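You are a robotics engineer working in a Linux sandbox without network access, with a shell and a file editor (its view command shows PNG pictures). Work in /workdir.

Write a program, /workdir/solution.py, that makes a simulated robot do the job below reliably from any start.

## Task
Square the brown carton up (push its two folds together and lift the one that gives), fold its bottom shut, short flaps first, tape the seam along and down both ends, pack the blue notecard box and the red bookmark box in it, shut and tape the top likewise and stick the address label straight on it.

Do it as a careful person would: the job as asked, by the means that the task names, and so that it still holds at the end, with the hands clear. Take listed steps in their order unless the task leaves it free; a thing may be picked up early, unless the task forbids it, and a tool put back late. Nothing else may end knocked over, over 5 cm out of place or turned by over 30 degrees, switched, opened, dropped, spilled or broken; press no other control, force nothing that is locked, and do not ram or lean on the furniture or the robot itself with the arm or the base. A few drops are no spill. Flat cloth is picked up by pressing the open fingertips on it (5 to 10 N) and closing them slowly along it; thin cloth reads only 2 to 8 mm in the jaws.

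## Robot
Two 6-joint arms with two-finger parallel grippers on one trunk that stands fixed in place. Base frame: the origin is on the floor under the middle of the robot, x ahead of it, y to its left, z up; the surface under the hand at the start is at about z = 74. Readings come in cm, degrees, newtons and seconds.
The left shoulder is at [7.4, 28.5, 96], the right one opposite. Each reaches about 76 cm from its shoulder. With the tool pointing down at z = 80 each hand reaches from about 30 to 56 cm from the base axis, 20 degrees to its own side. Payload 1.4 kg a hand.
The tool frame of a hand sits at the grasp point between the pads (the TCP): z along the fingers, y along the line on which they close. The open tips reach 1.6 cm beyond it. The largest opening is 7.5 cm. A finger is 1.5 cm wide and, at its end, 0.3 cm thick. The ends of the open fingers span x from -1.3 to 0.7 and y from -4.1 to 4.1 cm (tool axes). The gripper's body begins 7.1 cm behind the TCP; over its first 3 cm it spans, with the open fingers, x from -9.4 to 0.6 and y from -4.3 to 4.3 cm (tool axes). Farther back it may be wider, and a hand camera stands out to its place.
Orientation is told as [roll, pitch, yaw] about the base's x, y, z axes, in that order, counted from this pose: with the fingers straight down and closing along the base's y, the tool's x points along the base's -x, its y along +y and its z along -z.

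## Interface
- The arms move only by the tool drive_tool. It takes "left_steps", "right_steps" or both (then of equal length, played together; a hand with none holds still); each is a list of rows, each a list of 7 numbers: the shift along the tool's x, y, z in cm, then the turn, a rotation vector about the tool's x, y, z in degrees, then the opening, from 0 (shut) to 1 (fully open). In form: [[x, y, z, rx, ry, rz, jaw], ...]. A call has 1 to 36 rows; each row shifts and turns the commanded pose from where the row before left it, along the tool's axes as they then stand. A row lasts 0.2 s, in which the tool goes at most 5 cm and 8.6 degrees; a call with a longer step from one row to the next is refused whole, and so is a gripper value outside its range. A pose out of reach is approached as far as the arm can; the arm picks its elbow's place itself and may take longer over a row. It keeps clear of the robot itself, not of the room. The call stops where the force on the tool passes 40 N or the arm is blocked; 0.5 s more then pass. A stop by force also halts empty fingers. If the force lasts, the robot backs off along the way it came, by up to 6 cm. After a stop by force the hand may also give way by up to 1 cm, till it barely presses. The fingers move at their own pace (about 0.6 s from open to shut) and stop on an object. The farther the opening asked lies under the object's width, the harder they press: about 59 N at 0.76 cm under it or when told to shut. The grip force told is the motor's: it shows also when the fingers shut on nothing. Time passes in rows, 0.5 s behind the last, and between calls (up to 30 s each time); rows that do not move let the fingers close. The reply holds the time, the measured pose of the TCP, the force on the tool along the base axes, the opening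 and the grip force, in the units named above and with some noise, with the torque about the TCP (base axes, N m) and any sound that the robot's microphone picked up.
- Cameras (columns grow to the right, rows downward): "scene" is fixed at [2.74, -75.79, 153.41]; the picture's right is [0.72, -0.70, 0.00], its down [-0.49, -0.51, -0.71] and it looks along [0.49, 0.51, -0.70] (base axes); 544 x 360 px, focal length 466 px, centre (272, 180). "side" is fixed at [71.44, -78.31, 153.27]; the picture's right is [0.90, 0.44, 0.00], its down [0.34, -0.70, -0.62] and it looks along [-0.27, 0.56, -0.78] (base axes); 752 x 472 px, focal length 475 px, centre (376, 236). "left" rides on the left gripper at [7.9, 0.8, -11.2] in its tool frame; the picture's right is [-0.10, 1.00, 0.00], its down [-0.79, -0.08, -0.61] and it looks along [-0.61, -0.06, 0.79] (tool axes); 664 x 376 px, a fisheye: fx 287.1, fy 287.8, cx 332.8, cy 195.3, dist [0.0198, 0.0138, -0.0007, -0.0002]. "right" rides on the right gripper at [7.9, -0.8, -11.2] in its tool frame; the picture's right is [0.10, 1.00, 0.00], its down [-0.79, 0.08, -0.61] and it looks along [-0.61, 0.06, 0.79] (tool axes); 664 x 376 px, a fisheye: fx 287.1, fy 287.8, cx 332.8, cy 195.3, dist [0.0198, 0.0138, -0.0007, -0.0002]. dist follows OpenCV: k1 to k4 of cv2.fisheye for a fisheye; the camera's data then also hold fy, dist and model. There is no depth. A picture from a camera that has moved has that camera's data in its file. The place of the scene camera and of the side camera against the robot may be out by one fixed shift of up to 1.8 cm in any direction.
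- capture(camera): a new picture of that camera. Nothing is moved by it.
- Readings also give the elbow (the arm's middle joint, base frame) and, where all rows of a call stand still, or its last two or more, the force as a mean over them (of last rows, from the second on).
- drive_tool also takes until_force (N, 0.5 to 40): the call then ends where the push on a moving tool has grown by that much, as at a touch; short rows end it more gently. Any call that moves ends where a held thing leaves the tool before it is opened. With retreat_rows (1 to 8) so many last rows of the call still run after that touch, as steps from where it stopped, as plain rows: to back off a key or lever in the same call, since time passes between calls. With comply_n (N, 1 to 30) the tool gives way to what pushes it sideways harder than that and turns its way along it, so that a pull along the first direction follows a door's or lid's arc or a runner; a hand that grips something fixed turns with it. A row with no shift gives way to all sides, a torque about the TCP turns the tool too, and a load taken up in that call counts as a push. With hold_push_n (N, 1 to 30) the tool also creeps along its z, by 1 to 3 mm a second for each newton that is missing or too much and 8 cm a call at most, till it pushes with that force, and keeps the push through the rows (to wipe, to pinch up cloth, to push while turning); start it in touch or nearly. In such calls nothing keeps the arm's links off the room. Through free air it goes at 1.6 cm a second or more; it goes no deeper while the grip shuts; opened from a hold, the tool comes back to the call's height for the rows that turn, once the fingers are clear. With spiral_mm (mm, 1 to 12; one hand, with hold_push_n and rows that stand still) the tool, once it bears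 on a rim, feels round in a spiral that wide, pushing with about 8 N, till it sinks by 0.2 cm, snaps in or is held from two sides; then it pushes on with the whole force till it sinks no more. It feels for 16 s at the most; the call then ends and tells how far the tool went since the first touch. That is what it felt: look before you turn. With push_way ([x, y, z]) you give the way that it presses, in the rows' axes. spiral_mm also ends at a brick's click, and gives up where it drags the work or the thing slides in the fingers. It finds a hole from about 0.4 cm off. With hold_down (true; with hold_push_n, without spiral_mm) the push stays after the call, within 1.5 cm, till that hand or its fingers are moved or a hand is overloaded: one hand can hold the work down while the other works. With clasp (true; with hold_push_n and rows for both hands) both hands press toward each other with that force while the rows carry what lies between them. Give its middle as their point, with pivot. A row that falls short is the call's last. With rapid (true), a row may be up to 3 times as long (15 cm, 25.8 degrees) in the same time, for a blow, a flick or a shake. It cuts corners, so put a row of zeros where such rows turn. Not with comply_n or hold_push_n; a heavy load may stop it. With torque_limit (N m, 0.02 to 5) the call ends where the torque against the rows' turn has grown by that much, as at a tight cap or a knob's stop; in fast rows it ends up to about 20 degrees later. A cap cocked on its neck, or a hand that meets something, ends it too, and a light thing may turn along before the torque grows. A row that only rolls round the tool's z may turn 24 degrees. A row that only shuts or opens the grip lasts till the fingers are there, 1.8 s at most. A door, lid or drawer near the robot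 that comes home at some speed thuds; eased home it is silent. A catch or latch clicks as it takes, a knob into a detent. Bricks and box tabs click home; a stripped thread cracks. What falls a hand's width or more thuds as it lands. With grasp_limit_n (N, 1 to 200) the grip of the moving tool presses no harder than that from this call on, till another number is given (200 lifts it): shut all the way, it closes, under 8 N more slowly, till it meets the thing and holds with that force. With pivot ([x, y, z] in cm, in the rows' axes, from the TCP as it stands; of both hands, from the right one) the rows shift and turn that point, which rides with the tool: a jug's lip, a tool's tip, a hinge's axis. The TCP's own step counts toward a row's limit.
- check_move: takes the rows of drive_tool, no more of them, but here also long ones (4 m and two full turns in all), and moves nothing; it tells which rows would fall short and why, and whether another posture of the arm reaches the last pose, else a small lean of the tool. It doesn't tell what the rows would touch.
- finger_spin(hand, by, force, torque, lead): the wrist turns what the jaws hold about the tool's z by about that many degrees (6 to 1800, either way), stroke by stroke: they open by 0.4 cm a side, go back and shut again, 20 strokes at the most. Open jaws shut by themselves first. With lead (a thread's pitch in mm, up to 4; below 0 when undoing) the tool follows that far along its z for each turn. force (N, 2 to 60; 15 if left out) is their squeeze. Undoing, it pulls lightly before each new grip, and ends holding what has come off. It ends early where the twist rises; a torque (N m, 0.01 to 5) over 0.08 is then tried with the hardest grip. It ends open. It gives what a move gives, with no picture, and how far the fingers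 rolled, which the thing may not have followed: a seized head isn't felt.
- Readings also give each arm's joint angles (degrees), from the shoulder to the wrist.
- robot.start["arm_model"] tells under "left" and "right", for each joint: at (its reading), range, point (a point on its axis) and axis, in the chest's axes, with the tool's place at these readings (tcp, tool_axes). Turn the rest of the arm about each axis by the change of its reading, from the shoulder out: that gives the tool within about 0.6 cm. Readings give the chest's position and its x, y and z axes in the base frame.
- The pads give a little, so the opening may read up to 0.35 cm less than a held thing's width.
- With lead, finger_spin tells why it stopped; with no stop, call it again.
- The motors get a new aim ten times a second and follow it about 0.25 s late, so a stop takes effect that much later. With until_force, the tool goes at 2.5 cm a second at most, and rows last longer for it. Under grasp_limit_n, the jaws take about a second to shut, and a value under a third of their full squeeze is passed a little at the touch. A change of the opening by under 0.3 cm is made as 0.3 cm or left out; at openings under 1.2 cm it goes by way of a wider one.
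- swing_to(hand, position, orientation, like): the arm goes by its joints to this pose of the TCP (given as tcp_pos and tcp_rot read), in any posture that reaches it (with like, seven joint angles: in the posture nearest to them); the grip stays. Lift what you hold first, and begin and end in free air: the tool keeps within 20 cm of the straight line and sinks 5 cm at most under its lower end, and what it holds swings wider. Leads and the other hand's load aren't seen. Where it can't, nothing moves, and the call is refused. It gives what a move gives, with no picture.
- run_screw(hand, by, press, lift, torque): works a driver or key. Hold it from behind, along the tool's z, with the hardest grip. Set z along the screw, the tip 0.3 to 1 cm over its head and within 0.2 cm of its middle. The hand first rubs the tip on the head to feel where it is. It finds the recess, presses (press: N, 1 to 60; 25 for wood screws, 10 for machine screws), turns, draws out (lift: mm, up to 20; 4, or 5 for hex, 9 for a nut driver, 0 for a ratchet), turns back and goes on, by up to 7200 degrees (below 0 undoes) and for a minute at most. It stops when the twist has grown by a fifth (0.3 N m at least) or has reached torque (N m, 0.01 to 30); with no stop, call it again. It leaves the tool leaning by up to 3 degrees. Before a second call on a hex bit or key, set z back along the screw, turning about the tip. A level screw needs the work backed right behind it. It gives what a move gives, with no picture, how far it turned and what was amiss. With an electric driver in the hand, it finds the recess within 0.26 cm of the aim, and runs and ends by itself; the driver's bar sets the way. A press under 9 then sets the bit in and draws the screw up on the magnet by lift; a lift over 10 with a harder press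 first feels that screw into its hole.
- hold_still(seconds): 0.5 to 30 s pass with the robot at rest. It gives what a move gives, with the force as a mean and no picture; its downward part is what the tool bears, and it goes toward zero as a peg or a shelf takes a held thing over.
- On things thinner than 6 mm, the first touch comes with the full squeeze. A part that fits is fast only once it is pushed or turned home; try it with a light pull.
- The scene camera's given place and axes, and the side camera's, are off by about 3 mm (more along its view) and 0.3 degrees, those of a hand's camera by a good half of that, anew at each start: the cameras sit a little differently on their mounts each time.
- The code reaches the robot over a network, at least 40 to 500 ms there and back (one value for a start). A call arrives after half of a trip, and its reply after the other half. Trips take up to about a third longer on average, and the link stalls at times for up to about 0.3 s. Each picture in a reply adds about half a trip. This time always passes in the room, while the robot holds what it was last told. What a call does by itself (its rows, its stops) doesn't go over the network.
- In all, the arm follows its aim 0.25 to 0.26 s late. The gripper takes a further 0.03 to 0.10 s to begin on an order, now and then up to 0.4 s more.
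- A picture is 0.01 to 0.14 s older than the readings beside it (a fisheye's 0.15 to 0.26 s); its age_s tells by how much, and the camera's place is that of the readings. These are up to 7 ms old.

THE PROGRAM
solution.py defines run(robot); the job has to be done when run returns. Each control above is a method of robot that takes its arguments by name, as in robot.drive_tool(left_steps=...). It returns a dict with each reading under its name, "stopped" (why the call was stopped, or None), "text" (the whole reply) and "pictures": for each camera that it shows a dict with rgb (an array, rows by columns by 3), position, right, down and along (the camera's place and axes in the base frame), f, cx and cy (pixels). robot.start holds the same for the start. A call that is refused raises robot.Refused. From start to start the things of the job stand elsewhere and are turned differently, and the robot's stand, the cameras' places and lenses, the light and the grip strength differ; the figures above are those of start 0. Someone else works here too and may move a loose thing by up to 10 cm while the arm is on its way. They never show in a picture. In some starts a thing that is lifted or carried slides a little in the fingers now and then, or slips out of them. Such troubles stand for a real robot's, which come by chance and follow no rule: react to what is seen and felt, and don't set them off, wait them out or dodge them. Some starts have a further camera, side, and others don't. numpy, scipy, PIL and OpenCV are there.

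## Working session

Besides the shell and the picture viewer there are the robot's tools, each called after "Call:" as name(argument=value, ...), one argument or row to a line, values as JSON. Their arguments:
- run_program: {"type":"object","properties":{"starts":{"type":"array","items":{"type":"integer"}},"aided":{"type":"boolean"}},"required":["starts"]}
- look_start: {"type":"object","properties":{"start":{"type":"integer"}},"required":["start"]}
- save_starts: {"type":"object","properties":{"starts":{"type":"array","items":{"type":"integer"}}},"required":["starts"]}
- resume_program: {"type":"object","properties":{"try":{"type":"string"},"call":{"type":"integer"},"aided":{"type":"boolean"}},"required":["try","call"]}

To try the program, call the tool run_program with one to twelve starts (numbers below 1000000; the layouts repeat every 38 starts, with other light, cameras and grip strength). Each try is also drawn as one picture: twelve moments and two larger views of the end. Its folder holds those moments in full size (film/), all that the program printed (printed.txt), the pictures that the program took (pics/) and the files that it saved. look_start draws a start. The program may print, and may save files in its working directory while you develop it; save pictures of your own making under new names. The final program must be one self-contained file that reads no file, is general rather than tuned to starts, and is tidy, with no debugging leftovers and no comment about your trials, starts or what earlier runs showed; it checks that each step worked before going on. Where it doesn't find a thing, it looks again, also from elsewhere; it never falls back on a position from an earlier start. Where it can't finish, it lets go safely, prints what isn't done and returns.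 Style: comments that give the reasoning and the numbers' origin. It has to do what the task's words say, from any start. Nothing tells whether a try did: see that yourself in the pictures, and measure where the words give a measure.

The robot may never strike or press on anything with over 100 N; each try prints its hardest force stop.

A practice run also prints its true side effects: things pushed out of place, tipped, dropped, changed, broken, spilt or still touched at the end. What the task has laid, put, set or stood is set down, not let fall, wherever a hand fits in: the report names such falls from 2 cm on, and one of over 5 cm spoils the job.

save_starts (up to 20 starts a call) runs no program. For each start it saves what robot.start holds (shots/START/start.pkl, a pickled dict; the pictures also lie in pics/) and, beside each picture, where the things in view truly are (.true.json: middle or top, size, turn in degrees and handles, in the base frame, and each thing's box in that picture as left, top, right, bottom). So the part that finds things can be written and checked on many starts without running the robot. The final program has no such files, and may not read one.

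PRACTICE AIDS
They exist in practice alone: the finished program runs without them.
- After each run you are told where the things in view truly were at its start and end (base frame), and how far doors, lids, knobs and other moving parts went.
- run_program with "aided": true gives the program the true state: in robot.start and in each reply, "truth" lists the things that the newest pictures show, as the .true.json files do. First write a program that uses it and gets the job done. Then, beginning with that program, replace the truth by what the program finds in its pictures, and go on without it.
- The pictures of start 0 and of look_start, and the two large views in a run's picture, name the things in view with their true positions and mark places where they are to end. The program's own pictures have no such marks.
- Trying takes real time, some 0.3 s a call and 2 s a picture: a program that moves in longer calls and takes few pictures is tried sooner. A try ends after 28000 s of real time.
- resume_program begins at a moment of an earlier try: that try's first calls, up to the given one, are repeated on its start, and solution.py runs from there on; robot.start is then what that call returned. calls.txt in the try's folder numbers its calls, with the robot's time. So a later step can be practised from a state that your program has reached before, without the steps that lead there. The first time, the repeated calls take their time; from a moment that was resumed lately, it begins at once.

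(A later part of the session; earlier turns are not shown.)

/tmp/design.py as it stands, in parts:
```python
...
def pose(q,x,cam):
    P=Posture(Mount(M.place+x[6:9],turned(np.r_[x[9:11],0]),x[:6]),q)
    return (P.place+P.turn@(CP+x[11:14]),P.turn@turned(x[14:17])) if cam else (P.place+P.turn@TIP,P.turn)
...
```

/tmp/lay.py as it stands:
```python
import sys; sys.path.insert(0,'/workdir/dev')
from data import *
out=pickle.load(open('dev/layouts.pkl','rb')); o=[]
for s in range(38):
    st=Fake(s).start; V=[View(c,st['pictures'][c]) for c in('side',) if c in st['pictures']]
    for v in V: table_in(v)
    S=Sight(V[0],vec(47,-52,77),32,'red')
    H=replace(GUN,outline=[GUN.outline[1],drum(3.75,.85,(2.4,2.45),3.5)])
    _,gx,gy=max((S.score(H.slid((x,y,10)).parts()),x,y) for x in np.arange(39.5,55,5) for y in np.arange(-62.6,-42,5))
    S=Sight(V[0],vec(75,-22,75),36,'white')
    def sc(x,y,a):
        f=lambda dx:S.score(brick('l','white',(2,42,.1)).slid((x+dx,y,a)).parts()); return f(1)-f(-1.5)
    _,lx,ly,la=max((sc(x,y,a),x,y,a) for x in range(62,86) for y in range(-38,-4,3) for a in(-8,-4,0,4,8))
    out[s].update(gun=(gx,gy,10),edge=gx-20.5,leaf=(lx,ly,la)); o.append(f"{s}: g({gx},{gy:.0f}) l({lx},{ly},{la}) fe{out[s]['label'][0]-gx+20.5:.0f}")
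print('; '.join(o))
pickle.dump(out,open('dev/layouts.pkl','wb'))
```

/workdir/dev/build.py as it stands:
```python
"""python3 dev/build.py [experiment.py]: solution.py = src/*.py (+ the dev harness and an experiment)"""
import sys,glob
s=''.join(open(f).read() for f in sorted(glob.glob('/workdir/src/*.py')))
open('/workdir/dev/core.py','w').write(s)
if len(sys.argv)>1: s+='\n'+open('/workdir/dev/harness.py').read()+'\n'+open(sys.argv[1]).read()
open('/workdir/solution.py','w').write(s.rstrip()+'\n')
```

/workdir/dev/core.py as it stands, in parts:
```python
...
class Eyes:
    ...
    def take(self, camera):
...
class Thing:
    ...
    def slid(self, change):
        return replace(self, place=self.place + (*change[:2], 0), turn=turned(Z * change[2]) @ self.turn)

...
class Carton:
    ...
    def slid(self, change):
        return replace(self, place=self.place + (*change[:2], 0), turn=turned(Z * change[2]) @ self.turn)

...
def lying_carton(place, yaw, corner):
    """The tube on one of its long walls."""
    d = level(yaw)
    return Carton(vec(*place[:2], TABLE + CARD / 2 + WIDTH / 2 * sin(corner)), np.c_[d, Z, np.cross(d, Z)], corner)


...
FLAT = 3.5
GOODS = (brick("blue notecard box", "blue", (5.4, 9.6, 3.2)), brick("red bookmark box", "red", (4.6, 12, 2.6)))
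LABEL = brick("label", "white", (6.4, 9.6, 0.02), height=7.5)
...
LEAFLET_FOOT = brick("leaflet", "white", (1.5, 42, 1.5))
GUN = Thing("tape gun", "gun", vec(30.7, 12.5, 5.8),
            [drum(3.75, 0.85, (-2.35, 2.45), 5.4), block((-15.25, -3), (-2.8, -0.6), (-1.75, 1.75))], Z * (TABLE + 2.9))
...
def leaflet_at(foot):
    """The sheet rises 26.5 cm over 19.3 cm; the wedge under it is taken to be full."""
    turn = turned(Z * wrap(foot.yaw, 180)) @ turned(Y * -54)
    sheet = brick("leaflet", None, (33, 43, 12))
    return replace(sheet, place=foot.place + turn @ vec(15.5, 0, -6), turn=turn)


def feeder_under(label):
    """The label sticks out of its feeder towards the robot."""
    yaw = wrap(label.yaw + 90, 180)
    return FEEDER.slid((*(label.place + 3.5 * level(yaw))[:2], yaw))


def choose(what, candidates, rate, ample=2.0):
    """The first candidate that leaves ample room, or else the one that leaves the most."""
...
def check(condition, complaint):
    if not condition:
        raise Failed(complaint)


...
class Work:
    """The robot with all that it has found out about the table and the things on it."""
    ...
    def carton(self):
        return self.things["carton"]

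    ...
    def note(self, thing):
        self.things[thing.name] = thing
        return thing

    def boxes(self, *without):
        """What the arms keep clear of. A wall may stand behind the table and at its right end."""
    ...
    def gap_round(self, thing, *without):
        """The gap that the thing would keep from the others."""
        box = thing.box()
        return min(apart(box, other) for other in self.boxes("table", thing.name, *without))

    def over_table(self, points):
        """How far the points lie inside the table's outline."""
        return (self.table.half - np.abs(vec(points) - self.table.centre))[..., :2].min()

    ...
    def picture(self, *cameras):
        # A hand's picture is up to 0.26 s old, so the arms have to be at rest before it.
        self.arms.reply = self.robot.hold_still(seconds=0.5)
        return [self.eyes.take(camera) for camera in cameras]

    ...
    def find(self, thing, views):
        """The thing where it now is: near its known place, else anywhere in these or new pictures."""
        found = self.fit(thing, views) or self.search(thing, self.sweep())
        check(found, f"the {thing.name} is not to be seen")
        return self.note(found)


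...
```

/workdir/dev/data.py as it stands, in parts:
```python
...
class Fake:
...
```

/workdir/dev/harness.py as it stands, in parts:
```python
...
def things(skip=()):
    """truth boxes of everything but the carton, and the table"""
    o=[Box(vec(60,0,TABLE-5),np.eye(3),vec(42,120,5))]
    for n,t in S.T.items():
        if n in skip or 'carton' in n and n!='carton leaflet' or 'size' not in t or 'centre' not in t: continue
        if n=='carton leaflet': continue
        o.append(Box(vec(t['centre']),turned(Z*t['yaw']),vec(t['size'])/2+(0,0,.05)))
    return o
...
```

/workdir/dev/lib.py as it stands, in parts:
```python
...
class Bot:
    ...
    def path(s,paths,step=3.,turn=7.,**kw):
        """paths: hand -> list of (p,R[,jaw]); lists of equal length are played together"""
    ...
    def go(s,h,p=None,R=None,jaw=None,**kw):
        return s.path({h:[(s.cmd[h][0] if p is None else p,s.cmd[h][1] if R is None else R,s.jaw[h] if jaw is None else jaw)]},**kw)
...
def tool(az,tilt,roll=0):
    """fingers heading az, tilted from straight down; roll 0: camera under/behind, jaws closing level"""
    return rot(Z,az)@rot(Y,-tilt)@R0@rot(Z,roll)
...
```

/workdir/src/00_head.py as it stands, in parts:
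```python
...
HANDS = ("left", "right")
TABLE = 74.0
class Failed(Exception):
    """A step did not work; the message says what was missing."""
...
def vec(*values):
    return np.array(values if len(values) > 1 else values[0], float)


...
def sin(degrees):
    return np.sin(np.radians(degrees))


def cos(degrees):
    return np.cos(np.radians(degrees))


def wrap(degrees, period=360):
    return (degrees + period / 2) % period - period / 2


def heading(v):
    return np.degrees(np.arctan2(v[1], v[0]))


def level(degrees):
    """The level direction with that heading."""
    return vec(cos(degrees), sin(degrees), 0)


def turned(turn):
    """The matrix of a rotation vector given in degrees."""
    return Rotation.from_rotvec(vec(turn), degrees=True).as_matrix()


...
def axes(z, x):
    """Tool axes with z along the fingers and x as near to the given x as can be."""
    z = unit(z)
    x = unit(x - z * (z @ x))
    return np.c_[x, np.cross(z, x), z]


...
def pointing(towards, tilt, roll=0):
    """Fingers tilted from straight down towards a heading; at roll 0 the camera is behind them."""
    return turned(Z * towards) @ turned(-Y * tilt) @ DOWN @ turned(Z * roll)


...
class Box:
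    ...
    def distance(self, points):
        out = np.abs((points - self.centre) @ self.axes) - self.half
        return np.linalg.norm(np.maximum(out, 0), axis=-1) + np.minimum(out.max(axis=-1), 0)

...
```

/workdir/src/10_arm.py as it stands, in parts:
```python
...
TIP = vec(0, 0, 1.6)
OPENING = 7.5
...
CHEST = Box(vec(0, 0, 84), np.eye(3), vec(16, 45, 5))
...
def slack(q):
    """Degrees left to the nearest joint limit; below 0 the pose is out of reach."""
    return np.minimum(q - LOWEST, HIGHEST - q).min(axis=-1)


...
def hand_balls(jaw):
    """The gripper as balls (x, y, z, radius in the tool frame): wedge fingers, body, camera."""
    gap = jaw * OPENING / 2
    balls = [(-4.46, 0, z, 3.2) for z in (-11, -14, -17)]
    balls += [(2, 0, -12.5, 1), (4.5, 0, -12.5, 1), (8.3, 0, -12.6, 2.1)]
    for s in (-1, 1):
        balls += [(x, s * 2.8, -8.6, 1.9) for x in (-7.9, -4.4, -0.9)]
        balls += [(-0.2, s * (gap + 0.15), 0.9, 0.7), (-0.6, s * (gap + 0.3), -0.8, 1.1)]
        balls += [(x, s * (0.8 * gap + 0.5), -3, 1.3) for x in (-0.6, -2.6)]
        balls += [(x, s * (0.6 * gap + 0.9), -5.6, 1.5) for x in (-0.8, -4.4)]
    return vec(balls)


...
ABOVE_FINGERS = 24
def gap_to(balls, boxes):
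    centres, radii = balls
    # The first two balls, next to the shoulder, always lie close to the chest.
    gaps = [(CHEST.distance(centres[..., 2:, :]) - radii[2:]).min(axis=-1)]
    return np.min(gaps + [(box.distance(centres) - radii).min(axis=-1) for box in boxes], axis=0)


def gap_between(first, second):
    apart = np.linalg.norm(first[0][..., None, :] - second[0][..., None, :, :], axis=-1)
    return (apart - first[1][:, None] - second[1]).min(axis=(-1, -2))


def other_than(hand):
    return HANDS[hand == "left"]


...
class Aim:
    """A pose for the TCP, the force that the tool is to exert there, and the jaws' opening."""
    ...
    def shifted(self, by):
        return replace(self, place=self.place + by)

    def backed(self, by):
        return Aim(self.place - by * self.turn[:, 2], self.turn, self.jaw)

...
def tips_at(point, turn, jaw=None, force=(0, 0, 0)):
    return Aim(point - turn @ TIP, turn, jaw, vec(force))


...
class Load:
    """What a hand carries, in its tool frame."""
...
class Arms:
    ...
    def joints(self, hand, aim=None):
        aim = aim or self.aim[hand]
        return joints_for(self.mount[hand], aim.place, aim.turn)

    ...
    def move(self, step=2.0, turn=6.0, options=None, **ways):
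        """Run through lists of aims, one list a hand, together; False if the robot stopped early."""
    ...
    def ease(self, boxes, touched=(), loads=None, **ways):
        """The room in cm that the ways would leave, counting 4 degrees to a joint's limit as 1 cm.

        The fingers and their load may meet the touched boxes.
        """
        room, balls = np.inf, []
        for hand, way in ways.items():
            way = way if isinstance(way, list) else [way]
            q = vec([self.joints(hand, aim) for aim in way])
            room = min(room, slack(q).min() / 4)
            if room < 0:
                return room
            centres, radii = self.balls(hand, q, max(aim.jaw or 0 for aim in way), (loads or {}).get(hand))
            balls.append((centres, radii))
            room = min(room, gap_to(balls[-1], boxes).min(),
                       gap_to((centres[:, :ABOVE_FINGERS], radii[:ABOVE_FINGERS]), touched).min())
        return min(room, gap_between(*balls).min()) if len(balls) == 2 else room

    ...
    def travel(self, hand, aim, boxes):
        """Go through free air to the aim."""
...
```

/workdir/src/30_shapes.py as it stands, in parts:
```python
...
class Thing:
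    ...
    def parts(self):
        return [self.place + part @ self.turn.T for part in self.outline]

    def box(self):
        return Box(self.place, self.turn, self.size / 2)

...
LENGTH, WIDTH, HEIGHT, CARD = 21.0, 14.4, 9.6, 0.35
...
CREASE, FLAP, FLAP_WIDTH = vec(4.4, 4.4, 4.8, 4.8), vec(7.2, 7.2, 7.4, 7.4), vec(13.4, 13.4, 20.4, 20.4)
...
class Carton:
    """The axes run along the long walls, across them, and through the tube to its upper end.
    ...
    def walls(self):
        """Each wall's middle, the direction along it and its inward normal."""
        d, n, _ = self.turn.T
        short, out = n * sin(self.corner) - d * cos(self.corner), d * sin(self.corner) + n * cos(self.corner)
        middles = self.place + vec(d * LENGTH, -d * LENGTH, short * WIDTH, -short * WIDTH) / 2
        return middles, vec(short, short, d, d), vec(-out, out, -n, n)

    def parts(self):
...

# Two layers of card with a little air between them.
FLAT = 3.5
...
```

```bash
cd /workdir; cat > src/50_carry.py <<'E'


# ---------------------------------------------------------------- picking and placing

@dataclass
class Grip:
    """The TCP's pose in a thing's own frame, with the jaws' opening before and width after."""
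    place: np.ndarray
    turn: np.ndarray
    opening: float
    width: float

    def aim(self, thing, jaw=0, force=(0, 0, 0), contact=(0, 0, 0)):
        return Aim(thing.place + thing.turn @ self.place, thing.turn @ self.turn, jaw, vec(force),
                   (vec(contact) - self.place) @ self.turn)

    def held(self, thing, tool):
        turn = tool.turn @ self.turn.T
        return replace(thing, place=tool.place - turn @ self.place, turn=turn)

    def load(self, thing):
        if thing.name == GUN.name:
            weight, centre, balls = GUN_WEIGHT, vec(3.25, 0, 0), GUN_BALLS
        else:
            length, radius = thing.size[1] / 2 - 1.5, thing.size[0] / 2
            weight, centre, balls = 0.6, np.zeros(3), vec([(0, y, 0, radius) for y in (-length, 0, length)])
        return Load(weight, (centre - self.place) @ self.turn,
                    np.c_[(balls[:, :3] - self.place) @ self.turn, balls[:, 3]])


def handle_grip(camera_side, tilt):
    """On the gun's handle just behind the roll, the fingers leaning towards the roll."""
    return Grip(vec(-6, -1.7, -0.2), axes(vec(sin(tilt), 0, -cos(tilt)), camera_side * X), 0.7, 2.2)


# The wrist cannot roll far enough to take the gun for taping from where it lies, so the gun is
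# first turned with the hand the other way round.
CARRYING, TAPING = handle_grip(-1, 20), handle_grip(1, 15)
GUN_WEIGHT = 4.3
GUN_BALLS = vec([(x, -1.7, 0, 1.8) for x in (-13.7, -10.7, -7.7, -4.7)]
                + [(3.75 + 3 * cos(a), 0.85 + 3 * sin(a), z, 2.4) for a in range(0, 360, 60) for z in (-0.8, 0.8)]
                + [(13.3, -4.1, -1, 2.2), (13.3, -4.1, 1, 2.2), (10.3, -3.6, 0, 2.5), (-1.7, -2.6, 0, 2.5)])


def box_grips(thing, tilts=(0, 15, 30)):
    """From above across the width, the fingertips 1.6 cm down its sides."""
    width, _, height = thing.size
    return [Grip(Z * height / 2, pointing(towards, tilt), (width + 1.9) / OPENING, width)
            for tilt in tilts for towards in (90, -90)]


def ease_of_grip(work, hand, thing, grip):
    aim = grip.aim(thing, grip.opening)
    # Fingers may pass close by a neighbour; 1.5 cm more keeps that from ruling the choice.
    return min(work.ease(thing.name, **{hand: [aim, aim.shifted(9 * Z)]}) + 1.5,
               work.ease(*work.things, **{hand: [aim, aim.shifted(9 * Z)]}))


def pick(work, hand, name, plan):
    """Grip the thing as plan(thing) says. Returns the grip, with the thing not yet lifted."""
    arms = work.arms
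    for _ in range(3):
        thing = work.things[name]
        grip = plan(thing)
        over = grip.aim(thing, grip.opening).shifted(10 * Z)
        # Held as for taping, the camera would be past the roll, which it has to see.
        work.travel(**{hand: over.shifted(5 * thing.turn[:, 0] * (grip is TAPING))})
        found = work.find(thing, work.picture(hand))
        if np.linalg.norm(found.place - thing.place) < 2 and abs(wrap(found.yaw - thing.yaw)) < 12 \
                and np.linalg.norm(arms.aim[hand].place - over.place) < 6:
            break
    else:
        raise Failed(f"the {name} does not stay where it was seen")
    work.homes.setdefault(name, found)
    aim = grip.aim(found, grip.opening)
    arms.move(**{hand: aim.shifted(5 * Z)})
    arms.move(step=1.5, **{hand: aim})
    # The small boxes are light card: 14 N carries them and leaves them whole.
    width = arms.grip(hand, 0, grasp_limit_n=200 if name == GUN.name else 14)
    check(abs(width - grip.width) < 0.7, f"the {hand} hand has missed the {name}")
    arms.load[hand] = grip.load(found)
    return grip


def put(work, hand, thing, grip, opening=None):
    """Lower the thing from above its place and let go."""
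    arms = work.arms
    arms.move(step=1, **{hand: grip.aim(thing).shifted(-0.1 * Z)})
    check(abs(arms.width(hand) - grip.width) < 0.7, f"the {thing.name} is no longer in the {hand} hand")
    arms.load[hand] = Load()
    arms.move(**{hand: grip.aim(thing)})
    arms.grip(hand, opening or grip.opening, grasp_limit_n=200)
    arms.move(**{hand: arms.aim[hand].shifted(9 * Z)})
    work.note(thing)


def shift(work, hand, name, places, grips, lift):
    """Take the thing to the first of the places that suits, keeping it low over the table."""
    def plan(thing):
        nonlocal goal
        usable = [(grip, ease_of_grip(work, hand, thing, grip)) for grip in grips]
        goal, (grip, _) = choose(f"move the {name}", product(places, usable),
                                 lambda c: c[1][1] if c[1][1] < 0 else
                                 min(c[1][1], ease_of_grip(work, hand, c[0], c[1][0])))
        return grip

    goal = None
    grip = pick(work, hand, name, plan)
    thing = work.things[name]
    work.arms.move(step=1, **{hand: grip.aim(thing).shifted(lift * Z)})
    work.travel("table", name, "carton", low=lift, **{hand: grip.aim(goal).shifted(lift * Z)})
    put(work, hand, goal, grip)


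def laid(thing, x, y, yaw):
    return thing.slid((x - thing.place[0], y - thing.place[1], yaw - thing.yaw))


def turn_gun(work):
    """Lay the gun to the right of the work, turned so that it can be taken for taping."""
    gun = work.things[GUN.name]
    places = [laid(gun, work.edge + x, y, yaw)
              for y, yaw, x in product(range(-62, -45, 3), (45, 35, 55), (14, 11, 17))]
    places = [place for place in places
              if work.gap_round(place, "carton") > 2 and ease_of_grip(work, "right", place, TAPING) > 2.5]
    shift(work, "right", GUN.name, places, [CARRYING], lift=3)


def return_gun(work):
    shift(work, "right", GUN.name, [work.homes[GUN.name]], [CARRYING], lift=3)
E
cat > /tmp/w1.py <<'E'
import sys; sys.path.insert(0,'/workdir/dev')
from data import *
def mk(s):
    L=pickle.load(open('/workdir/dev/layouts.pkl','rb'))[s]; w=Work(Fake(s)); e=L['edge']
    lo,hi=vec(e,-78,64),vec(95.7,max(L['gun'][1]+94,L['blue'][1]+8,L['red'][1]+8),74); w.table=Box((lo+hi)/2,np.eye(3),(hi-lo)/2)
    w.note(leaflet_at(laid(LEAFLET_FOOT,*L['leaf'])))
    for t,k in((GUN,'gun'),(GOODS[0],'blue'),(GOODS[1],'red'),(LABEL,'label')): w.note(laid(t,*L[k]))
    w.note(feeder_under(w.things['label'])); w.note(lying_carton(L['carton'][:2],L['carton'][2],FLAT)); return w
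if __name__=='__main__':
  for s in(0,1,12,22):
    w=mk(s); g=w.things[GUN.name]; print(s,g.place,'home',ease_of_grip(w,'right',g,CARRYING)); del w.things['carton']
    for y in(-64,-58,-52):
        print(y,' '.join(f"{yaw}/{x}:{min(ease_of_grip(w,'right',p,TAPING),9):.0f},{ease_of_grip(w,'right',p,CARRYING):.0f},{w.gap_round(p):.0f}" for yaw in(25,35,45,55) for x in(12,18) for p in[laid(g,w.edge+x,y,yaw)]))
E
python3 dev/build.py; cp /tmp/w1.py dev/lay.py; python3 dev/lay.py
```

```text
0 [ 44.5 -62.6  76.9] home -2.7249999999999877
-64 25/12:-2,-2,4 25/18:-4,-1,4 35/12:-4,-1,2 35/18:-4,0,2 45/12:-5,-0,1 45/18:-1,-2,1 55/12:-2,-2,-0 55/18:-2,-2,-0
-58 25/12:-2,-3,10 25/18:-3,-3,8 35/12:-2,-3,8 35/18:-4,-3,8 45/12:-3,-3,7 45/18:-4,-3,7 55/12:-3,-3,6 55/18:-4,-3,6
-52 25/12:1,-1,13 25/18:1,-2,8 35/12:1,-2,13 35/18:1,-3,8 45/12:1,-2,13 45/18:-0,-3,9 55/12:-0,-3,12 55/18:-1,-3,10
1 [ 39.5 -42.6  76.9] home -2.7250000000000134
-64 25/12:-2,1,4 25/18:-1,1,4 35/12:-4,1,2 35/18:-4,1,2 45/12:-5,-0,1 45/18:-5,-0,1 55/12:-7,-0,-0 55/18:-2,-0,-0
-58 25/12:1,1,10 25/18:1,1,10 35/12:1,1,8 35/18:1,1,8 45/12:1,1,7 45/18:1,1,7 55/12:-1,1,6 55/18:-0,1,6
-52 25/12:1,1,16 25/18:1,1,16 35/12:1,1,14 35/18:1,1,14 45/12:1,1,13 45/18:1,1,13 55/12:1,1,12 55/18:1,1,12
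12 [ 54.5 -52.6  76.9] home -2.725000000000002
-64 25/12:-1,1,4 25/18:-0,-0,4 35/12:-0,-0,2 35/18:-0,-0,2 45/12:-1,-1,1 45/18:-0,-1,1 55/12:-1,-2,-0 55/18:-1,-1,-0
-58 25/12:-1,1,10 25/18:-2,1,10 35/12:-1,1,8 35/18:-1,-0,8 45/12:-1,1,7 45/18:-0,-0,7 55/12:-1,-1,6 55/18:-1,-1,6
-52 25/12:-2,-3,14 25/18:-4,-2,10 35/12:-2,-3,14 35/18:-4,-2,10 45/12:-2,-2,13 45/18:-4,-1,10 55/12:-3,-2,12 55/18:-1,-1,11
22 [ 44.5 -42.6  76.9] home -2.7250000000000028
-64 25/12:-2,1,4 25/18:-1,1,4 35/12:-4,1,2 35/18:-3,1,2 45/12:-5,-0,1 45/18:-1,-2,1 55/12:-2,-2,-0 55/18:-2,-2,-0
-58 25/12:1,1,10 25/18:1,1,10 35/12:1,1,8 35/18:1,1,8 45/12:1,1,7 45/18:1,1,7 55/12:-0,1,6 55/18:-0,1,6
-52 25/12:1,1,16 25/18:1,1,11 35/12:1,1,14 35/18:1,1,11 45/12:1,1,13 45/18:1,1,9 55/12:1,1,12 55/18:1,1,9
```

```bash
cd /workdir; python3 - <<'E'
p='src/10_arm.py'; s=open(p).read()
s=s.replace('''    for s in (-1, 1):
        balls += [(x, s * 2.8, -8.6, 1.9) for x in (-7.9, -4.4, -0.9)]
''','''    balls += [(x, y, -8.6, 1.9) for x in (-7.9, -4.4, -0.9) for y in (-2.8, 2.8)]
    for s in (-1, 1):
''')
s=s.replace('''        The fingers and their load may meet the touched boxes.
''','''        The fingers and their load may meet the touched boxes, and the hand come 2 cm closer to them.
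''')
s=s.replace("radii[:ABOVE_FINGERS]), touched).min())","radii[:ABOVE_FINGERS] - 2), touched).min())")
open(p,'w').write(s)
E
python3 dev/build.py;  python3 dev/lay.py
```

```text
0 [ 44.5 -62.6  76.9] home 5.389174667751913
-64 25/12:-2,2,4 25/18:-1,2,4 35/12:-4,1,2 35/18:-3,1,2 45/12:-5,-0,1 45/18:-1,-2,1 55/12:-2,-2,-0 55/18:-2,-2,-0
-58 25/12:5,5,10 25/18:3,5,8 35/12:3,5,8 35/18:3,5,8 45/12:1,5,7 45/18:1,4,7 55/12:-0,2,6 55/18:-0,2,6
-52 25/12:5,5,13 25/18:3,5,8 35/12:4,5,13 35/18:3,5,8 45/12:4,5,13 45/18:3,5,9 55/12:3,4,12 55/18:3,5,10
1 [ 39.5 -42.6  76.9] home 4.333414097775435
-64 25/12:-2,2,4 25/18:-1,2,4 35/12:-4,1,2 35/18:-4,1,2 45/12:-5,-0,1 45/18:-5,-0,1 55/12:-7,-0,-0 55/18:-2,-0,-0
-58 25/12:4,8,10 25/18:5,8,10 35/12:2,6,8 35/18:3,7,8 45/12:1,3,7 45/18:1,5,7 55/12:-1,1,6 55/18:-0,3,6
-52 25/12:7,7,16 25/18:5,7,16 35/12:8,7,14 35/18:7,7,14 45/12:7,5,13 45/18:7,7,13 55/12:5,2,12 55/18:6,4,12
12 [ 54.5 -52.6  76.9] home 5.389174667751913
-64 25/12:-1,3,4 25/18:-0,-0,4 35/12:-0,-0,2 35/18:-0,-0,2 45/12:-1,-1,1 45/18:-0,-1,1 55/12:-1,-2,-0 55/18:-1,-1,-0
-58 25/12:4,6,10 25/18:2,4,10 35/12:3,5,8 35/18:3,-0,8 45/12:1,3,7 45/18:-0,-0,7 55/12:-1,-1,6 55/18:-1,-1,6
-52 25/12:2,5,14 25/18:1,5,10 35/12:5,5,14 35/18:4,5,10 45/12:5,5,13 45/18:3,3,10 55/12:4,4,12 55/18:-1,-1,11
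22 [ 44.5 -42.6  76.9] home 5.389174667751913
-64 25/12:-2,2,4 25/18:-1,2,4 35/12:-4,1,2 35/18:-3,1,2 45/12:-5,-0,1 45/18:-1,-2,1 55/12:-2,-2,-0 55/18:-2,-2,-0
-58 25/12:5,8,10 25/18:5,8,10 35/12:3,7,8 35/18:3,6,8 45/12:1,5,7 45/18:1,4,7 55/12:-0,2,6 55/18:-0,2,6
-52 25/12:6,7,16 25/18:4,7,11 35/12:8,7,14 35/18:6,7,11 45/12:7,6,13 45/18:7,7,9 55/12:6,4,12 55/18:5,5,9
```

```bash
cd /workdir; cat > /tmp/w2.py <<'E'
import sys; sys.path.insert(0,'/workdir/dev')
from lay import *
w=mk(0)
for x in(39.5,44.5,49.5,54.5):
  for y in(-42.6,-52.6,-62.6):
    o=f'{x} {y}: '
    for a in(5,15,25):
      o+=f' a{a}:'+' '.join(f"{min(slack(w.arms.joints('right',handle_grip(1,a).aim(laid(GUN,x,y,yaw)).shifted(Z*z))) for z in(0,9)):4.0f}" for yaw in(10,20,30,40))
    print(o)
E
python3 /tmp/w2.py
```

```text
39.5 -42.6:  a5: -16   -4    8   18 a15: -12    1   12   23 a25:  -9    4   16   27
39.5 -52.6:  a5:  -2    9   19   29 a15:   1   13   23   32 a25:   4   16   27   32
39.5 -62.6:  a5:   7   17   21   15 a15:  10   20   23   13 a25:  12   23   23    9
44.5 -42.6:  a5: -21   -9    2   13 a15: -18   -6    6   17 a25: -17   -3    9   20
44.5 -52.6:  a5:  -8    3   14   24 a15:  -5    6   17   28 a25:  -3    9   20   31
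44.5 -62.6:  a5:   1   12   15    3 a15:   4   15   18    2 a25:   6   17   21   -4
49.5 -42.6:  a5: -25  -13   -2    9 a15: -23  -11    1   12 a25: -22   -9    3   15
49.5 -52.6:  a5: -13   -1    9   20 a15: -11    1   12   23 a25:  -9    3   15   26
49.5 -62.6:  a5:  -4    7   -2   -2 a15:  -1   10    7   -2 a25:  -0   12   14   -1
54.5 -42.6:  a5: -28  -16   -5    6 a15: -27  -14   -3    9 a25: -26  -14   -1   11
54.5 -52.6:  a5: -17   -5    5    7 a15: -15   -3    8   15 a25: -14   -2   10   21
54.5 -62.6:  a5:  -8   -1   -1   -1 a15:  -6    5   -1   -1 a25:  -5    7   -1   -1
```

```bash
cd /workdir; python3 - <<'E'
p='src/30_shapes.py'; s=open(p).read()
s=s.replace('''    def box(self):
        corners = (np.concatenate(self.parts())''','''    def hinge(self, k):
        """The middle of an upper flap's crease, and the way in which it folds."""
        middles, _, inward = self.walls()
        return middles[k] + CREASE[k] * self.turn[:, 2], inward[k]

    def box(self):
        corners = (np.concatenate(self.parts())''')
s=s.replace('''# Two layers of card with''','''def standing_carton(place, yaw, on_flaps):
    """The tube on end: on its open flaps, or on its shut bottom."""
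    if on_flaps:
        return Carton(vec(*place[:2], TABLE + CREASE[2] + FLAP[2]), turned(Z * yaw))
    return Carton(vec(*place[:2], TABLE + CREASE[2] + CARD / 2), turned(Z * yaw), lower=SHUT)


SHUT = np.full(4, 90.0)
# Two layers of card with''')
open(p,'w').write(s)
p='src/50_carry.py'; s=open(p).read()
s=s.replace('''            length, radius = thing.size[1] / 2 - 1.5, thing.size[0] / 2
            weight, centre, balls = 0.6, np.zeros(3), vec([(0, y, 0, radius) for y in (-length, 0, length)])
''','''            x, y, radius = thing.size / 2 - (1, 1, 0)
            weight, centre, balls = 0.6, np.zeros(3), vec(list(product((-x, x), (-y, 0, y), [0], [radius])))
''')
s=s.replace('''    work.travel("table", name, "carton", low=lift, **{hand: grip.aim(goal).shifted(lift * Z)})
''','''    carry(work, hand, name, grip.aim(goal).shifted(lift * Z))
''')
s=s.replace('''def shift(work''','''def carry(work, hand, name, aim):
    """Go straight if that is free, since a thing that slips then falls least far."""
    way = [work.arms.aim[hand].towards(aim, k) for k in np.linspace(0, 1, 12)]
    other = other_than(hand)
    if work.arms.ease(work.boxes(name), **{hand: way, other: work.arms.aim[other]}) > 0.8:
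        work.arms.move(step=2.5, **{hand: way})
    else:
        work.travel(name, **{hand: aim})


def shift(work''')
s=s.replace('''              for y, yaw, x in product(range(-62, -45, 3), (45, 35, 55), (14, 11, 17))]''','''              for y, yaw, x in product(range(-61, -45, 3), (30, 38, 46), (15, 12, 18))]''')
s=s.replace('lift=3)','lift=4)')
open(p,'w').write(s)
E
cat > src/60_square.py <<'E'


# ---------------------------------------------------------------- squaring the carton up

def opened(flat, corner):
    """The lying tube at another corner angle, its lower wall where it was."""
    return lying_carton(flat.place + level(flat.yaw) * WIDTH / 2 * (cos(flat.corner) - cos(corner)), flat.yaw, corner)


def on_folds(flat, corner, push, lift=2.0):
    """The left fingertips against the left fold; the right fold in the notch of the right ones.

    The right hand pushes along the short wall, which keeps the fold in the notch, and lifts it with
    the 2 N that the four creases take.
    """
    d, lower = level(flat.yaw), flat.walls()[0][3]
    out, onwards = Z * sin(corner) - d * cos(corner), Z * cos(corner) + d * sin(corner)
    tilt = np.interp(corner, (30, 70, 90, 120), (35, 52, 45, 30))
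    force = lift * onwards - push * out
    return {"left": tips_at(lower + d * LENGTH / 2, pointing(flat.yaw + 180, 33, -90), 0,
                            -d * (force @ d) - (2 + 0.1 * push) * Z),
            "right": tips_at(lower - d * LENGTH / 2 + (WIDTH - 0.1) * out, pointing(flat.yaw - 20, tilt, 90), 0.13, force)}


def together(poses):
    """From a list of both hands' aims to each hand's list."""
    return {hand: [pose[hand] for pose in poses] for hand in poses[0]}


def beside_folds(flat, gap, height):
    d = level(flat.yaw)
    return {hand: Aim(aim.place + side * gap * d + height * Z, aim.turn, aim.jaw)
            for (hand, aim), side in zip(on_folds(flat, 0, 0).items(), (1, -1))}


def ease_of_squaring(work, flat):
    poses = [beside_folds(flat, 2, 6), beside_folds(flat, 2, 0), *(on_folds(flat, c, 0) for c in (0, 45, 90))]
    return min(work.ease("carton", **together(poses)),
               work.ease("carton", right=[on_folds(flat, corner, 0)["right"] for corner in (115, 140)]),
               work.over_table([aim.tip for aim in poses[1].values()]))


def square_up(work, push):
    arms, flat = work.arms, work.carton
    d = level(flat.yaw)
    work.travel(**beside_folds(flat, 2, 6))
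    # The tips slide up to the folds on the table, so that they meet both layers.
    low = {hand: replace(aim, force=-2 * Z) for hand, aim in beside_folds(flat, 2, -0.1).items()}
    arms.move(step=1.5, **low)
    arms.move(step=0.7, **together([on_folds(flat, 0, force, lift=-2) for force in (2, 12)]))
    # The flat carton buckles at about 14 N, and then takes less and less.
    steps = ((3, 12, 0), (7, push, 0.5), (15, push, 1), (25, 11, 2), (40, 8, 2), (55, 6, 2), (70, 5, 2), (90, 5, 1.5))
    arms.move(step=0.8, turn=3, **together([on_folds(flat, *step) for step in steps]))
    left = arms.aim["left"]
    arms.move(left=[Aim(left.place + shift, left.turn) for shift in (3 * d + 3 * Z, 12 * d + 17 * Z)])
    # The creases spring back by about 50 degrees, so the tube is leant over as far as it goes.
    steps = ((100, 5, 1.5), (115, 5, 1.5), (128, 4, 1.5), (140, 3, 1.5), (130, 1, 0), (115, 0, 0), (100, 0, 0))
    arms.move(step=0.8, turn=3, right=[on_folds(flat, *step)["right"] for step in steps])
    arms.move(right=arms.aim["right"].shifted(6 * Z))
    work.note(opened(flat, 85))


def on_long_flap(hand, place, yaw, tipped, lean, jaw=0):
    """Pinching the upper flap at the near end of the tube, which is tipped so far from lying to standing.

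    The fingers come in from the hand's own side, 55 degrees off the tube's axis.
    """
    d, out = level(yaw), level(yaw + 90)
    side = d if hand == "left" else -d

    def near_end(angle):
        return out * cos(angle) + Z * sin(angle)

    point = place + near_end(tipped) * (CREASE[2] + FLAP[2] - 2.5) + near_end(tipped + 90) * WIDTH / 2
    return tips_at(point, axes(-near_end(lean) * cos(55) - side * sin(55), side), jaw)


def standing_way(hand, lying, standing):
    """From the open fingers off the flap, to the carton set down, to the fingers drawn off again."""
    d = level(lying.yaw)
    start = lying.place - d * WIDTH / 2 * cos(lying.corner) + Z * WIDTH / 2 * (sin(lying.corner) - 1)
    end = standing.place - level(standing.yaw) * WIDTH / 2 * cos(lying.corner)
    first = on_long_flap(hand, start, lying.yaw, 0, 20, 0.5)
    way = [first.shifted(5.5 * level(lying.yaw + 90) + 1.5 * Z), first]
    for k in np.linspace(0, 1, 7):
        place = start + k * (end - start)
        place[2] = TABLE + 1.5 + (end[2] - TABLE) * sin(90 * k) + (WIDTH + CARD) / 2 * cos(90 * k)
        way.append(on_long_flap(hand, place, lying.yaw + k * wrap(standing.yaw - lying.yaw), 90 * k, 20 + 68 * k))
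    last = on_long_flap(hand, end - 0.2 * Z, standing.yaw, 90, 88)
    return way + [last, replace(last, jaw=0.5).backed(6)]
E
cat > src/65_flaps.py <<'E'


# ---------------------------------------------------------------- folding the flaps

# The flap that each hand folds: the left hand the left short one and the near long one.
SHORT, LONG = {"left": 0, "right": 1}, {"left": 2, "right": 3}


def on_flap(carton, k, turn, angle, force=0.0, jaw=0.35, radius=5.6):
    """The flap between the open fingers, the outer one's pad pushing it over."""
    hinge, inward = carton.hinge(k)
    pad = -np.sign(inward @ turn[:, 1]) * jaw * OPENING / 2 * Y
    onwards = inward * cos(angle) - Z * sin(angle)
    point = hinge + radius * (inward * sin(angle) + Z * cos(angle)) - 0.2 * onwards
    return replace(tips_at(point - turn @ pad, turn, jaw, force * onwards), contact=TIP + pad)


def astride(carton, k, turn, radius, jaw):
    return tips_at(carton.hinge(k)[0] + radius * Z, turn, jaw)


def short_turn(carton, hand, tilt, angle=0):
    """The jaws close across the flap. Deep in the carton the fingers lean, to keep off its rim."""
    inward = carton.hinge(SHORT[hand])[1]
    lean = turned(np.cross(Z, inward) * np.interp(angle, (0, 100), (0, -20)))
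    return lean @ pointing(heading(inward) + (90 if hand == "left" else -90), tilt)


def on_short(carton, hand, tilt, angle, force=None):
    # A short flap gives at 6 N; past 100 degrees less of the push is lost to friction.
    force = np.interp(angle, (0, 12, 60, 100), (0, 6, 6, 4.5)) if force is None else force
    return on_flap(carton, SHORT[hand], short_turn(carton, hand, tilt, angle), angle, force)


def pinching_shorts(carton, tilt, radius=5.2, jaw=0):
    return {hand: astride(carton, SHORT[hand], short_turn(carton, hand, tilt), radius, jaw) for hand in HANDS}


def ease_of_shorts(work, carton, tilt):
    poses = [pinching_shorts(carton, tilt, 10, 0.7)]
    poses += [{hand: on_short(carton, hand, tilt, angle) for hand in HANDS} for angle in (0, 90, 137)]
    return work.ease("carton", **together(poses))


def long_turn(carton, hand, slant):
    """Each hand comes along the crease from its own end."""
    return pointing(carton.yaw + (180 + slant[0] if hand == "left" else slant[1]), 50)


def on_long(carton, hand, slant, angle, force, back=0.0, jaw=0.35, radius=6):
    aim = on_flap(carton, LONG[hand], long_turn(carton, hand, slant), angle, force, jaw, radius)
    return aim.shifted(level(carton.yaw) * (back if hand == "left" else -back))


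def top_of(carton):
    """The middle of the seam when the upper flaps are shut."""
    return carton.place + (CREASE[2] + CARD / 2) * Z


def across_seam(carton, slant, force):
    """One finger on each long flap, on the half of the seam that is taped last."""
    return tips_at(top_of(carton) + 3 * level(carton.yaw), long_turn(carton, "left", slant), 0.35, -force * Z)


def shutting_longs(carton, slant):
    """From half shut on. The far flap goes first, so that the fingers do not meet."""
    steps = ((50, 65, 7, 1, 0.35), (55, 80, 6, 2, 0), (70, 90, 6, 3, 0), (90, 90, 5, 3, 0))
    return [{"left": on_long(carton, "left", slant, near, force, back),
             "right": on_long(carton, "right", slant, far, force, back, jaw, 5)} for near, far, force, back, jaw in steps]


def over_longs(carton, slant, radius):
    return {hand: astride(carton, LONG[hand], long_turn(carton, hand, slant), radius, 0.6) for hand in HANDS}


def ease_of_longs(work, carton, slant):
    last = shutting_longs(carton, slant)[-1]
    return min(work.ease("carton", **together([over_longs(carton, slant, 10), over_longs(carton, slant, 6)])),
               *(work.ease("carton", **{hand: last[hand]}) for hand in HANDS))
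E
cat > src/70_tape.py <<'E'


# ---------------------------------------------------------------- taping

# In the gun's frame: the roller that presses the tape on.
ROLLER, ROLLER_RADIUS = vec(14.25, -5.15, 0), 1.1
# From the carton's middle to the roller's, when it runs on an end wall.
ON_WALL = (LENGTH + CARD) / 2 + ROLLER_RADIUS


def gun_on(carton, along, up, lean):
    """The gun with its roller so far along and above the seam's middle, its handle leaning ahead."""
    d = level(carton.yaw)
    nose, back = -Z * cos(lean) - d * sin(lean), Z * sin(lean) - d * cos(lean)
    turn = np.c_[nose, back, np.cross(nose, back)]
    return replace(GUN, place=top_of(carton) + along * d + up * Z - turn @ ROLLER, turn=turn)


def rolling(carton, grip, steps):
    """Aims for steps of: along, up, lean, push along, push down."""
    return [grip.aim(gun_on(carton, along, up, lean), 0, ahead * level(carton.yaw) - down * Z, ROLLER)
            for along, up, lean, ahead, down in steps]


UP_THE_WALL = ((-16, -5, -35, 0, 0), (-ON_WALL, -5, -35, 1, 0), (-ON_WALL, -5, -35, 5, 0), (-ON_WALL, -2, -30, 5, 0),
               (-ON_WALL, 0, -20, 4, 0), (-11, 1.3, -10, 2, 1), (-9, 1.1, 0, 1, 4), (-8, 1.1, 5, 1, 7), (-4, 1.1, 10, 2, 7))
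ALONG_THE_TOP = ((2, 1.1, 25, 2, 8), (8, 1.1, 42, 2, 8))
DOWN_THE_WALL = ((10.2, 1.1, 46, 1, 5), (11.4, 0.8, 48, -1, 3), (ON_WALL, -0.5, 48, -5, 1), (ON_WALL, -5.5, 48, -5, 2))
CUTTING = ((ON_WALL, -5.5, 30, -5, 0), (16, -4, 30, 0, 0))
E
python3 dev/build.py; cat > /tmp/w3.py <<'E'
import sys; sys.path.insert(0,'/workdir/dev')
from lay import *
w=mk(1); w.things={}; L={'right':TAPING.load(GUN)}
OR=[(t,k,r) for t in(-120,-90,-60,-30) for k in(45,60,70) for r in(-90,-45,0,45)]
def holdB(c):
    g=rolling(c,TAPING,ALONG_THE_TOP[-1:]+DOWN_THE_WALL+CUTTING); best=(-9,)
    q=vec([w.arms.joints('right',a) for a in g]); B=w.arms.balls('right',q,0,L['right'])
    for s,m in product((-6,-2,3),(-5.5,5.5)):
        for o in OR:
            a=tips_at(top_of(c)+c.turn@vec(s,m,0),pointing(*o),0); ql=w.arms.joints('left',a); e=slack(ql)/4
            if e<=best[0]: continue
            b=w.arms.balls('left',ql,0); e=min(e,gap_between(b,B).min(),gap_to(b,[]))
            if e>best[0]: best=(e,s,m,o)
    return best
for hd in(110,120,130,140):
  for x,y in product((36,42,48),(-20,-13,-6)):
    o=f'{hd} {x} {y}'
    for legs in(True,False):
        c=standing_carton((x,y),hd,legs)
        sh=max((ease_of_shorts(w,c,t),t) for t in(25,40,55)); lo=max((ease_of_longs(w,c,s),s) for s in product((0,-20,20),(-25,-45,-10)))
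        t1=w.ease(loads=L,left=across_seam(c,lo[1],0),right=rolling(c,TAPING,UP_THE_WALL)); t2=w.ease(loads=L,right=rolling(c,TAPING,ALONG_THE_TOP+DOWN_THE_WALL+CUTTING))
        b=holdB(c) if min(t1,t2)>0 else (0,)
        o+=f' | sh{sh[0]:3.0f}/{sh[1]} lo{lo[0]:3.0f}{lo[1]} t{t1:3.0f}{t2:3.0f} B{b[0]:.1f}{b[1:]}'.replace(', ',',')
    print(o)
E
python3 /tmp/w3.py
```

```text
110 36 -20 | sh -5/25 lo  4(0,-45) t  5  5 B0.6(3,-5.5,(-120,70,45)) | sh  1/40 lo  5(0,-25) t  5  0 B1.0(3,-5.5,(-90,70,-45))
110 36 -13 | sh  1/40 lo  6(20,-25) t  5  4 B-0.3(3,-5.5,(-120,70,-90)) | sh  1/25 lo  5(0,-10) t  6  0 B0.9(3,-5.5,(-90,60,-45))
110 36 -6 | sh  1/25 lo  6(20,-25) t  5  4 B-2.5(3,-5.5,(-90,60,-45)) | sh  1/25 lo  6(0,-10) t  6  0 B-2.3(3,-5.5,(-90,70,-45))
110 42 -20 | sh -3/55 lo  4(0,-45) t  6  7 B-1.0(3,-5.5,(-120,70,-90)) | sh  1/55 lo  6(20,-25) t  5  4 B-0.8(3,-5.5,(-120,70,-90))
110 42 -13 | sh  1/40 lo  5(20,-45) t  5  6 B-3.0(3,-5.5,(-90,70,-90)) | sh  1/25 lo  6(20,-25) t  5  4 B-0.5(3,-5.5,(-90,60,-45))
110 42 -6 | sh  1/25 lo  6(20,-25) t  5  6 B-3.6(3,-5.5,(-90,70,-90)) | sh  1/25 lo  6(20,-25) t  5  4 B-3.1(-2,5.5,(-60,45,45))
110 48 -20 | sh -0/55 lo  3(20,-45) t  5  9 B-2.1(3,-5.5,(-90,70,-45)) | sh  1/55 lo  4(20,-45) t  5  9 B-2.3(3,-5.5,(-120,70,-45))
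110 48 -13 | sh  1/55 lo  5(20,-45) t  5  8 B-3.0(3,-5.5,(-90,70,-90)) | sh  1/25 lo  6(20,-25) t  5  8 B-3.3(3,-5.5,(-90,70,-90))
110 48 -6 | sh  1/40 lo  5(20,-45) t  5  7 B-3.9(3,5.5,(-60,70,45)) | sh  1/25 lo  6(20,-25) t  5  7 B-3.5(-6,5.5,(-30,45,-45))
120 36 -20 | sh -6/25 lo  3(0,-45) t  4  6 B3.9(3,-5.5,(-120,70,0)) | sh -3/25 lo  4(0,-45) t  4  0 B4.2(3,-5.5,(-120,70,-45))
120 36 -13 | sh -3/25 lo  4(0,-45) t  5  5 B3.1(3,-5.5,(-90,70,-45)) | sh  1/25 lo  5(0,-25) t  5  0 B3.2(3,-5.5,(-90,70,-45))
120 36 -6 | sh  1/40 lo  6(20,-25) t  5  5 B0.5(3,-5.5,(-90,70,-45)) | sh  1/25 lo  5(0,-25) t  6  0 B0.7(3,-5.5,(-90,70,0))
120 42 -20 | sh -5/25 lo  3(0,-45) t  5  8 B2.9(3,-5.5,(-90,70,-45)) | sh -3/25 lo  4(0,-45) t  5  2 B3.2(3,-5.5,(-90,70,-45))
120 42 -13 | sh -3/55 lo  4(0,-45) t  6  8 B1.4(3,-5.5,(-90,70,-45)) | sh  1/25 lo  6(20,-25) t  5  2 B2.9(3,-5.5,(-90,60,-45))
120 42 -6 | sh  1/40 lo  5(20,-45) t  5  7 B-0.6(3,-5.5,(-90,60,0)) | sh  1/25 lo  6(20,-25) t  5  2 B1.0(3,-5.5,(-90,70,0))
120 48 -20 | sh -4/40 lo -0(20,-25) t  5 11 B1.5(3,-5.5,(-90,70,-45)) | sh -2/40 lo  4(0,-45) t  5  7 B1.8(3,-5.5,(-90,70,-45))
120 48 -13 | sh -3/55 lo  4(0,-45) t  6 10 B-0.3(3,-5.5,(-90,70,-90)) | sh  1/40 lo  4(0,-45) t  6  7 B0.9(3,-5.5,(-90,70,-45))
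120 48 -6 | sh  1/40 lo  5(20,-45) t  5  9 B-2.2(3,-5.5,(-90,70,-90)) | sh  1/25 lo  5(20,-45) t  5  7 B-0.5(3,-5.5,(-90,60,0))
130 36 -20 | sh -7/25 lo  3(-20,-45) t  3  6 B5.9(-6,-5.5,(-90,70,-45)) | sh -5/25 lo  3(0,-45) t  3  0 B5.9(-6,-5.5,(-90,70,-45))
130 36 -13 | sh -6/25 lo  4(0,-45) t  5  7 B5.5(-2,-5.5,(-90,70,-45)) | sh  0/25 lo  4(-20,-25) t  5  0 B5.6(-2,-5.5,(-90,70,-45))
130 36 -6 | sh -1/25 lo  4(0,-45) t  6  7 B3.3(3,-5.5,(-90,70,-45)) | sh  1/25 lo  4(-20,-25) t  5  0 B3.4(3,-5.5,(-90,60,-45))
130 42 -20 | sh -6/25 lo  2(-20,-45) t  4  7 B5.6(-2,-5.5,(-90,70,-45)) | sh -4/25 lo  3(-20,-45) t  4  1 B5.7(-6,-5.5,(-90,70,-45))
130 42 -13 | sh -6/25 lo  3(-20,-45) t  5  8 B3.7(3,-5.5,(-90,70,-45)) | sh -1/25 lo  4(0,-45) t  5  1 B4.3(-2,-5.5,(-90,70,-45))
130 42 -6 | sh -2/25 lo  4(0,-45) t  6  8 B2.8(3,-5.5,(-90,70,-45)) | sh  1/25 lo  4(0,-45) t  6  1 B3.4(3,-5.5,(-90,60,-45))
130 48 -20 | sh -5/25 lo -0(20,-45) t -0  8 B0.0() | sh -3/25 lo  3(-20,-45) t -0  6 B0.0()
130 48 -13 | sh -5/25 lo  2(0,-45) t  4 10 B3.7(3,-5.5,(-90,70,-45)) | sh -3/25 lo  3(0,-45) t  6  6 B3.7(3,-5.5,(-90,70,-45))
130 48 -6 | sh -3/55 lo -0(20,-45) t  5 10 B1.4(3,-5.5,(-90,70,0)) | sh  1/25 lo  4(0,-45) t  6  6 B2.8(3,-5.5,(-90,70,0))
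140 36 -20 | sh -8/25 lo  1(-20,-45) t -0  5 B0.0() | sh -6/25 lo  3(-20,-45) t  3  0 B8.6(-6,-5.5,(-90,70,-45))
140 36 -13 | sh -8/25 lo  3(-20,-45) t  4  5 B8.6(-6,-5.5,(-90,70,-45)) | sh -2/25 lo  3(-20,-45) t  4  0 B8.6(-6,-5.5,(-90,70,-45))
140 36 -6 | sh -3/25 lo  3(0,-45) t  5  5 B6.2(-2,-5.5,(-90,70,-45)) | sh  1/25 lo  4(-20,-25) t  5  0 B6.4(-2,-5.5,(-90,70,-45))
140 42 -20 | sh -7/25 lo -0(-20,-45) t -0  5 B0.0() | sh -5/25 lo  2(-20,-45) t -0  0 B0.0()
140 42 -13 | sh -7/25 lo  2(-20,-45) t -0  7 B0.0() | sh -4/25 lo  3(-20,-45) t  4  0 B8.1(-6,-5.5,(-90,70,-45))
140 42 -6 | sh -4/25 lo  3(-20,-45) t  5  8 B5.1(-2,-5.5,(-90,70,-90)) | sh  1/25 lo  3(0,-45) t  5  0 B5.3(-2,-5.5,(-90,70,-45))
140 48 -20 | sh -6/25 lo -0(20,-45) t -0  5 B0.0() | sh -5/25 lo  1(-20,-45) t -0  2 B0.0()
140 48 -13 | sh -6/25 lo -0(20,-45) t -0  8 B0.0() | sh -5/25 lo  2(-20,-45) t -0  5 B0.0()
140 48 -6 | sh -6/25 lo -0(20,-45) t -0 10 B0.0() | sh -0/25 lo  3(-20,-45) t -0  5 B0.0()
```

```bash
cd /workdir; cat > /tmp/w4.py <<'E'
import sys; sys.path.insert(0,'/workdir/dev')
from lay import *
w=mk(1); w.things={}; L=TAPING.load(GUN)
for p in((42,-18),(38,-14)):
  c=standing_carton(p,128,False); st=UP_THE_WALL[:1]+UP_THE_WALL[-1:]+ALONG_THE_TOP+DOWN_THE_WALL+CUTTING
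  for s,a in zip(st,rolling(c,TAPING,st)):
    q=w.arms.joints('right',a); C,r=w.arms.balls('right',q,0,L); g=CHEST.distance(C[2:])-r[2:]; t=C[:,2]-r-74
    print(vec(s[:3]),q.round(),round(slack(q)),'chest',g.min().round(1),g.argmin()+2,C[g.argmin()+2].round(),'table',t.min().round(1),t.argmin())
E
python3 /tmp/w4.py
```

```text
[-16.  -5. -35.] [-28.  51.  69.  10.  71.  -3.] 17 chest 16.6 2 [ 22. -39. 109.] table 2.9 52
[-4.   1.1 10. ] [  2. -17. 132.  -8.  32. -20.] 43 chest 19.3 17 [ 34. -30. 101.] table 10.0 52
[ 2.   1.1 25. ] [ 34. -29. 144. -11.  -2. -25.] 31 chest 14.2 17 [ 28. -22. 101.] table 10.2 52
[ 8.   1.1 42. ] [ 68. -17. 146. -24. -39. -34.] 29 chest 9.0 17 [ 21. -14.  99.] table 10.3 52
[10.2  1.1 46. ] [ 75. -10. 144. -28. -47. -36.] 31 chest 7.7 17 [ 19. -12.  98.] table 10.3 52
[11.4  0.8 48. ] [ 78.  -6. 142. -31. -50. -37.] 33 chest 6.9 17 [ 18. -10.  98.] table 10.0 52
[11.78 -0.5  48.  ] [ 79.  -3. 144. -34. -51. -36.] 31 chest 5.5 17 [ 18. -10.  96.] table 8.7 52
[11.78 -5.5  48.  ] [ 79.   7. 149. -50. -51. -36.] 26 chest 1.0 17 [ 18. -10.  91.] table 3.7 52
[11.78 -5.5  30.  ] [ 64. -14. 153. -33. -33. -22.] 22 chest 4.5 17 [ 21. -14.  94.] table 3.6 52
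[16. -4. 30.] [ 73. -11. 146. -28. -41. -19.] 29 chest 4.3 17 [ 18. -10.  95.] table 5.1 52
[-16.  -5. -35.] [-26.  39.  92.  -4.  69.   1.] 19 chest 19.2 2 [ 20. -37. 112.] table 2.9 52
[-4.   1.1 10. ] [ 13. -26. 138.  -6.  22. -16.] 37 chest 16.1 17 [ 30. -26. 101.] table 10.0 52
[ 2.   1.1 25. ] [ 49. -30. 144.  -9. -17. -22.] 31 chest 11.7 17 [ 24. -18. 101.] table 10.2 52
[ 8.   1.1 42. ] [ 79. -11. 140. -22. -50. -30.] 35 chest 7.8 17 [ 17. -10.  99.] table 10.3 52
[10.2  1.1 46. ] [ 84.  -3. 136. -24. -56. -31.] 32 chest 7.2 17 [15. -8. 98.] table 10.3 52
[11.4  0.8 48. ] [ 87.   1. 134. -26. -59. -32.] 29 chest 6.6 17 [14. -6. 98.] table 10.0 52
[11.78 -0.5  48.  ] [ 87.   4. 135. -29. -59. -32.] 29 chest 5.3 17 [14. -6. 96.] table 8.7 52
[11.78 -5.5  48.  ] [ 87.  12. 140. -43. -59. -32.] 29 chest 0.3 17 [14. -6. 91.] table 3.7 52
[11.78 -5.5  30.  ] [ 76.  -8. 147. -31. -44. -18.] 28 chest 2.5 17 [ 17. -10.  94.] table 3.6 52
[16. -4. 30.] [ 83.  -4. 139. -24. -51. -15.] 36 chest 4.0 17 [14. -6. 95.] table 5.1 52
```

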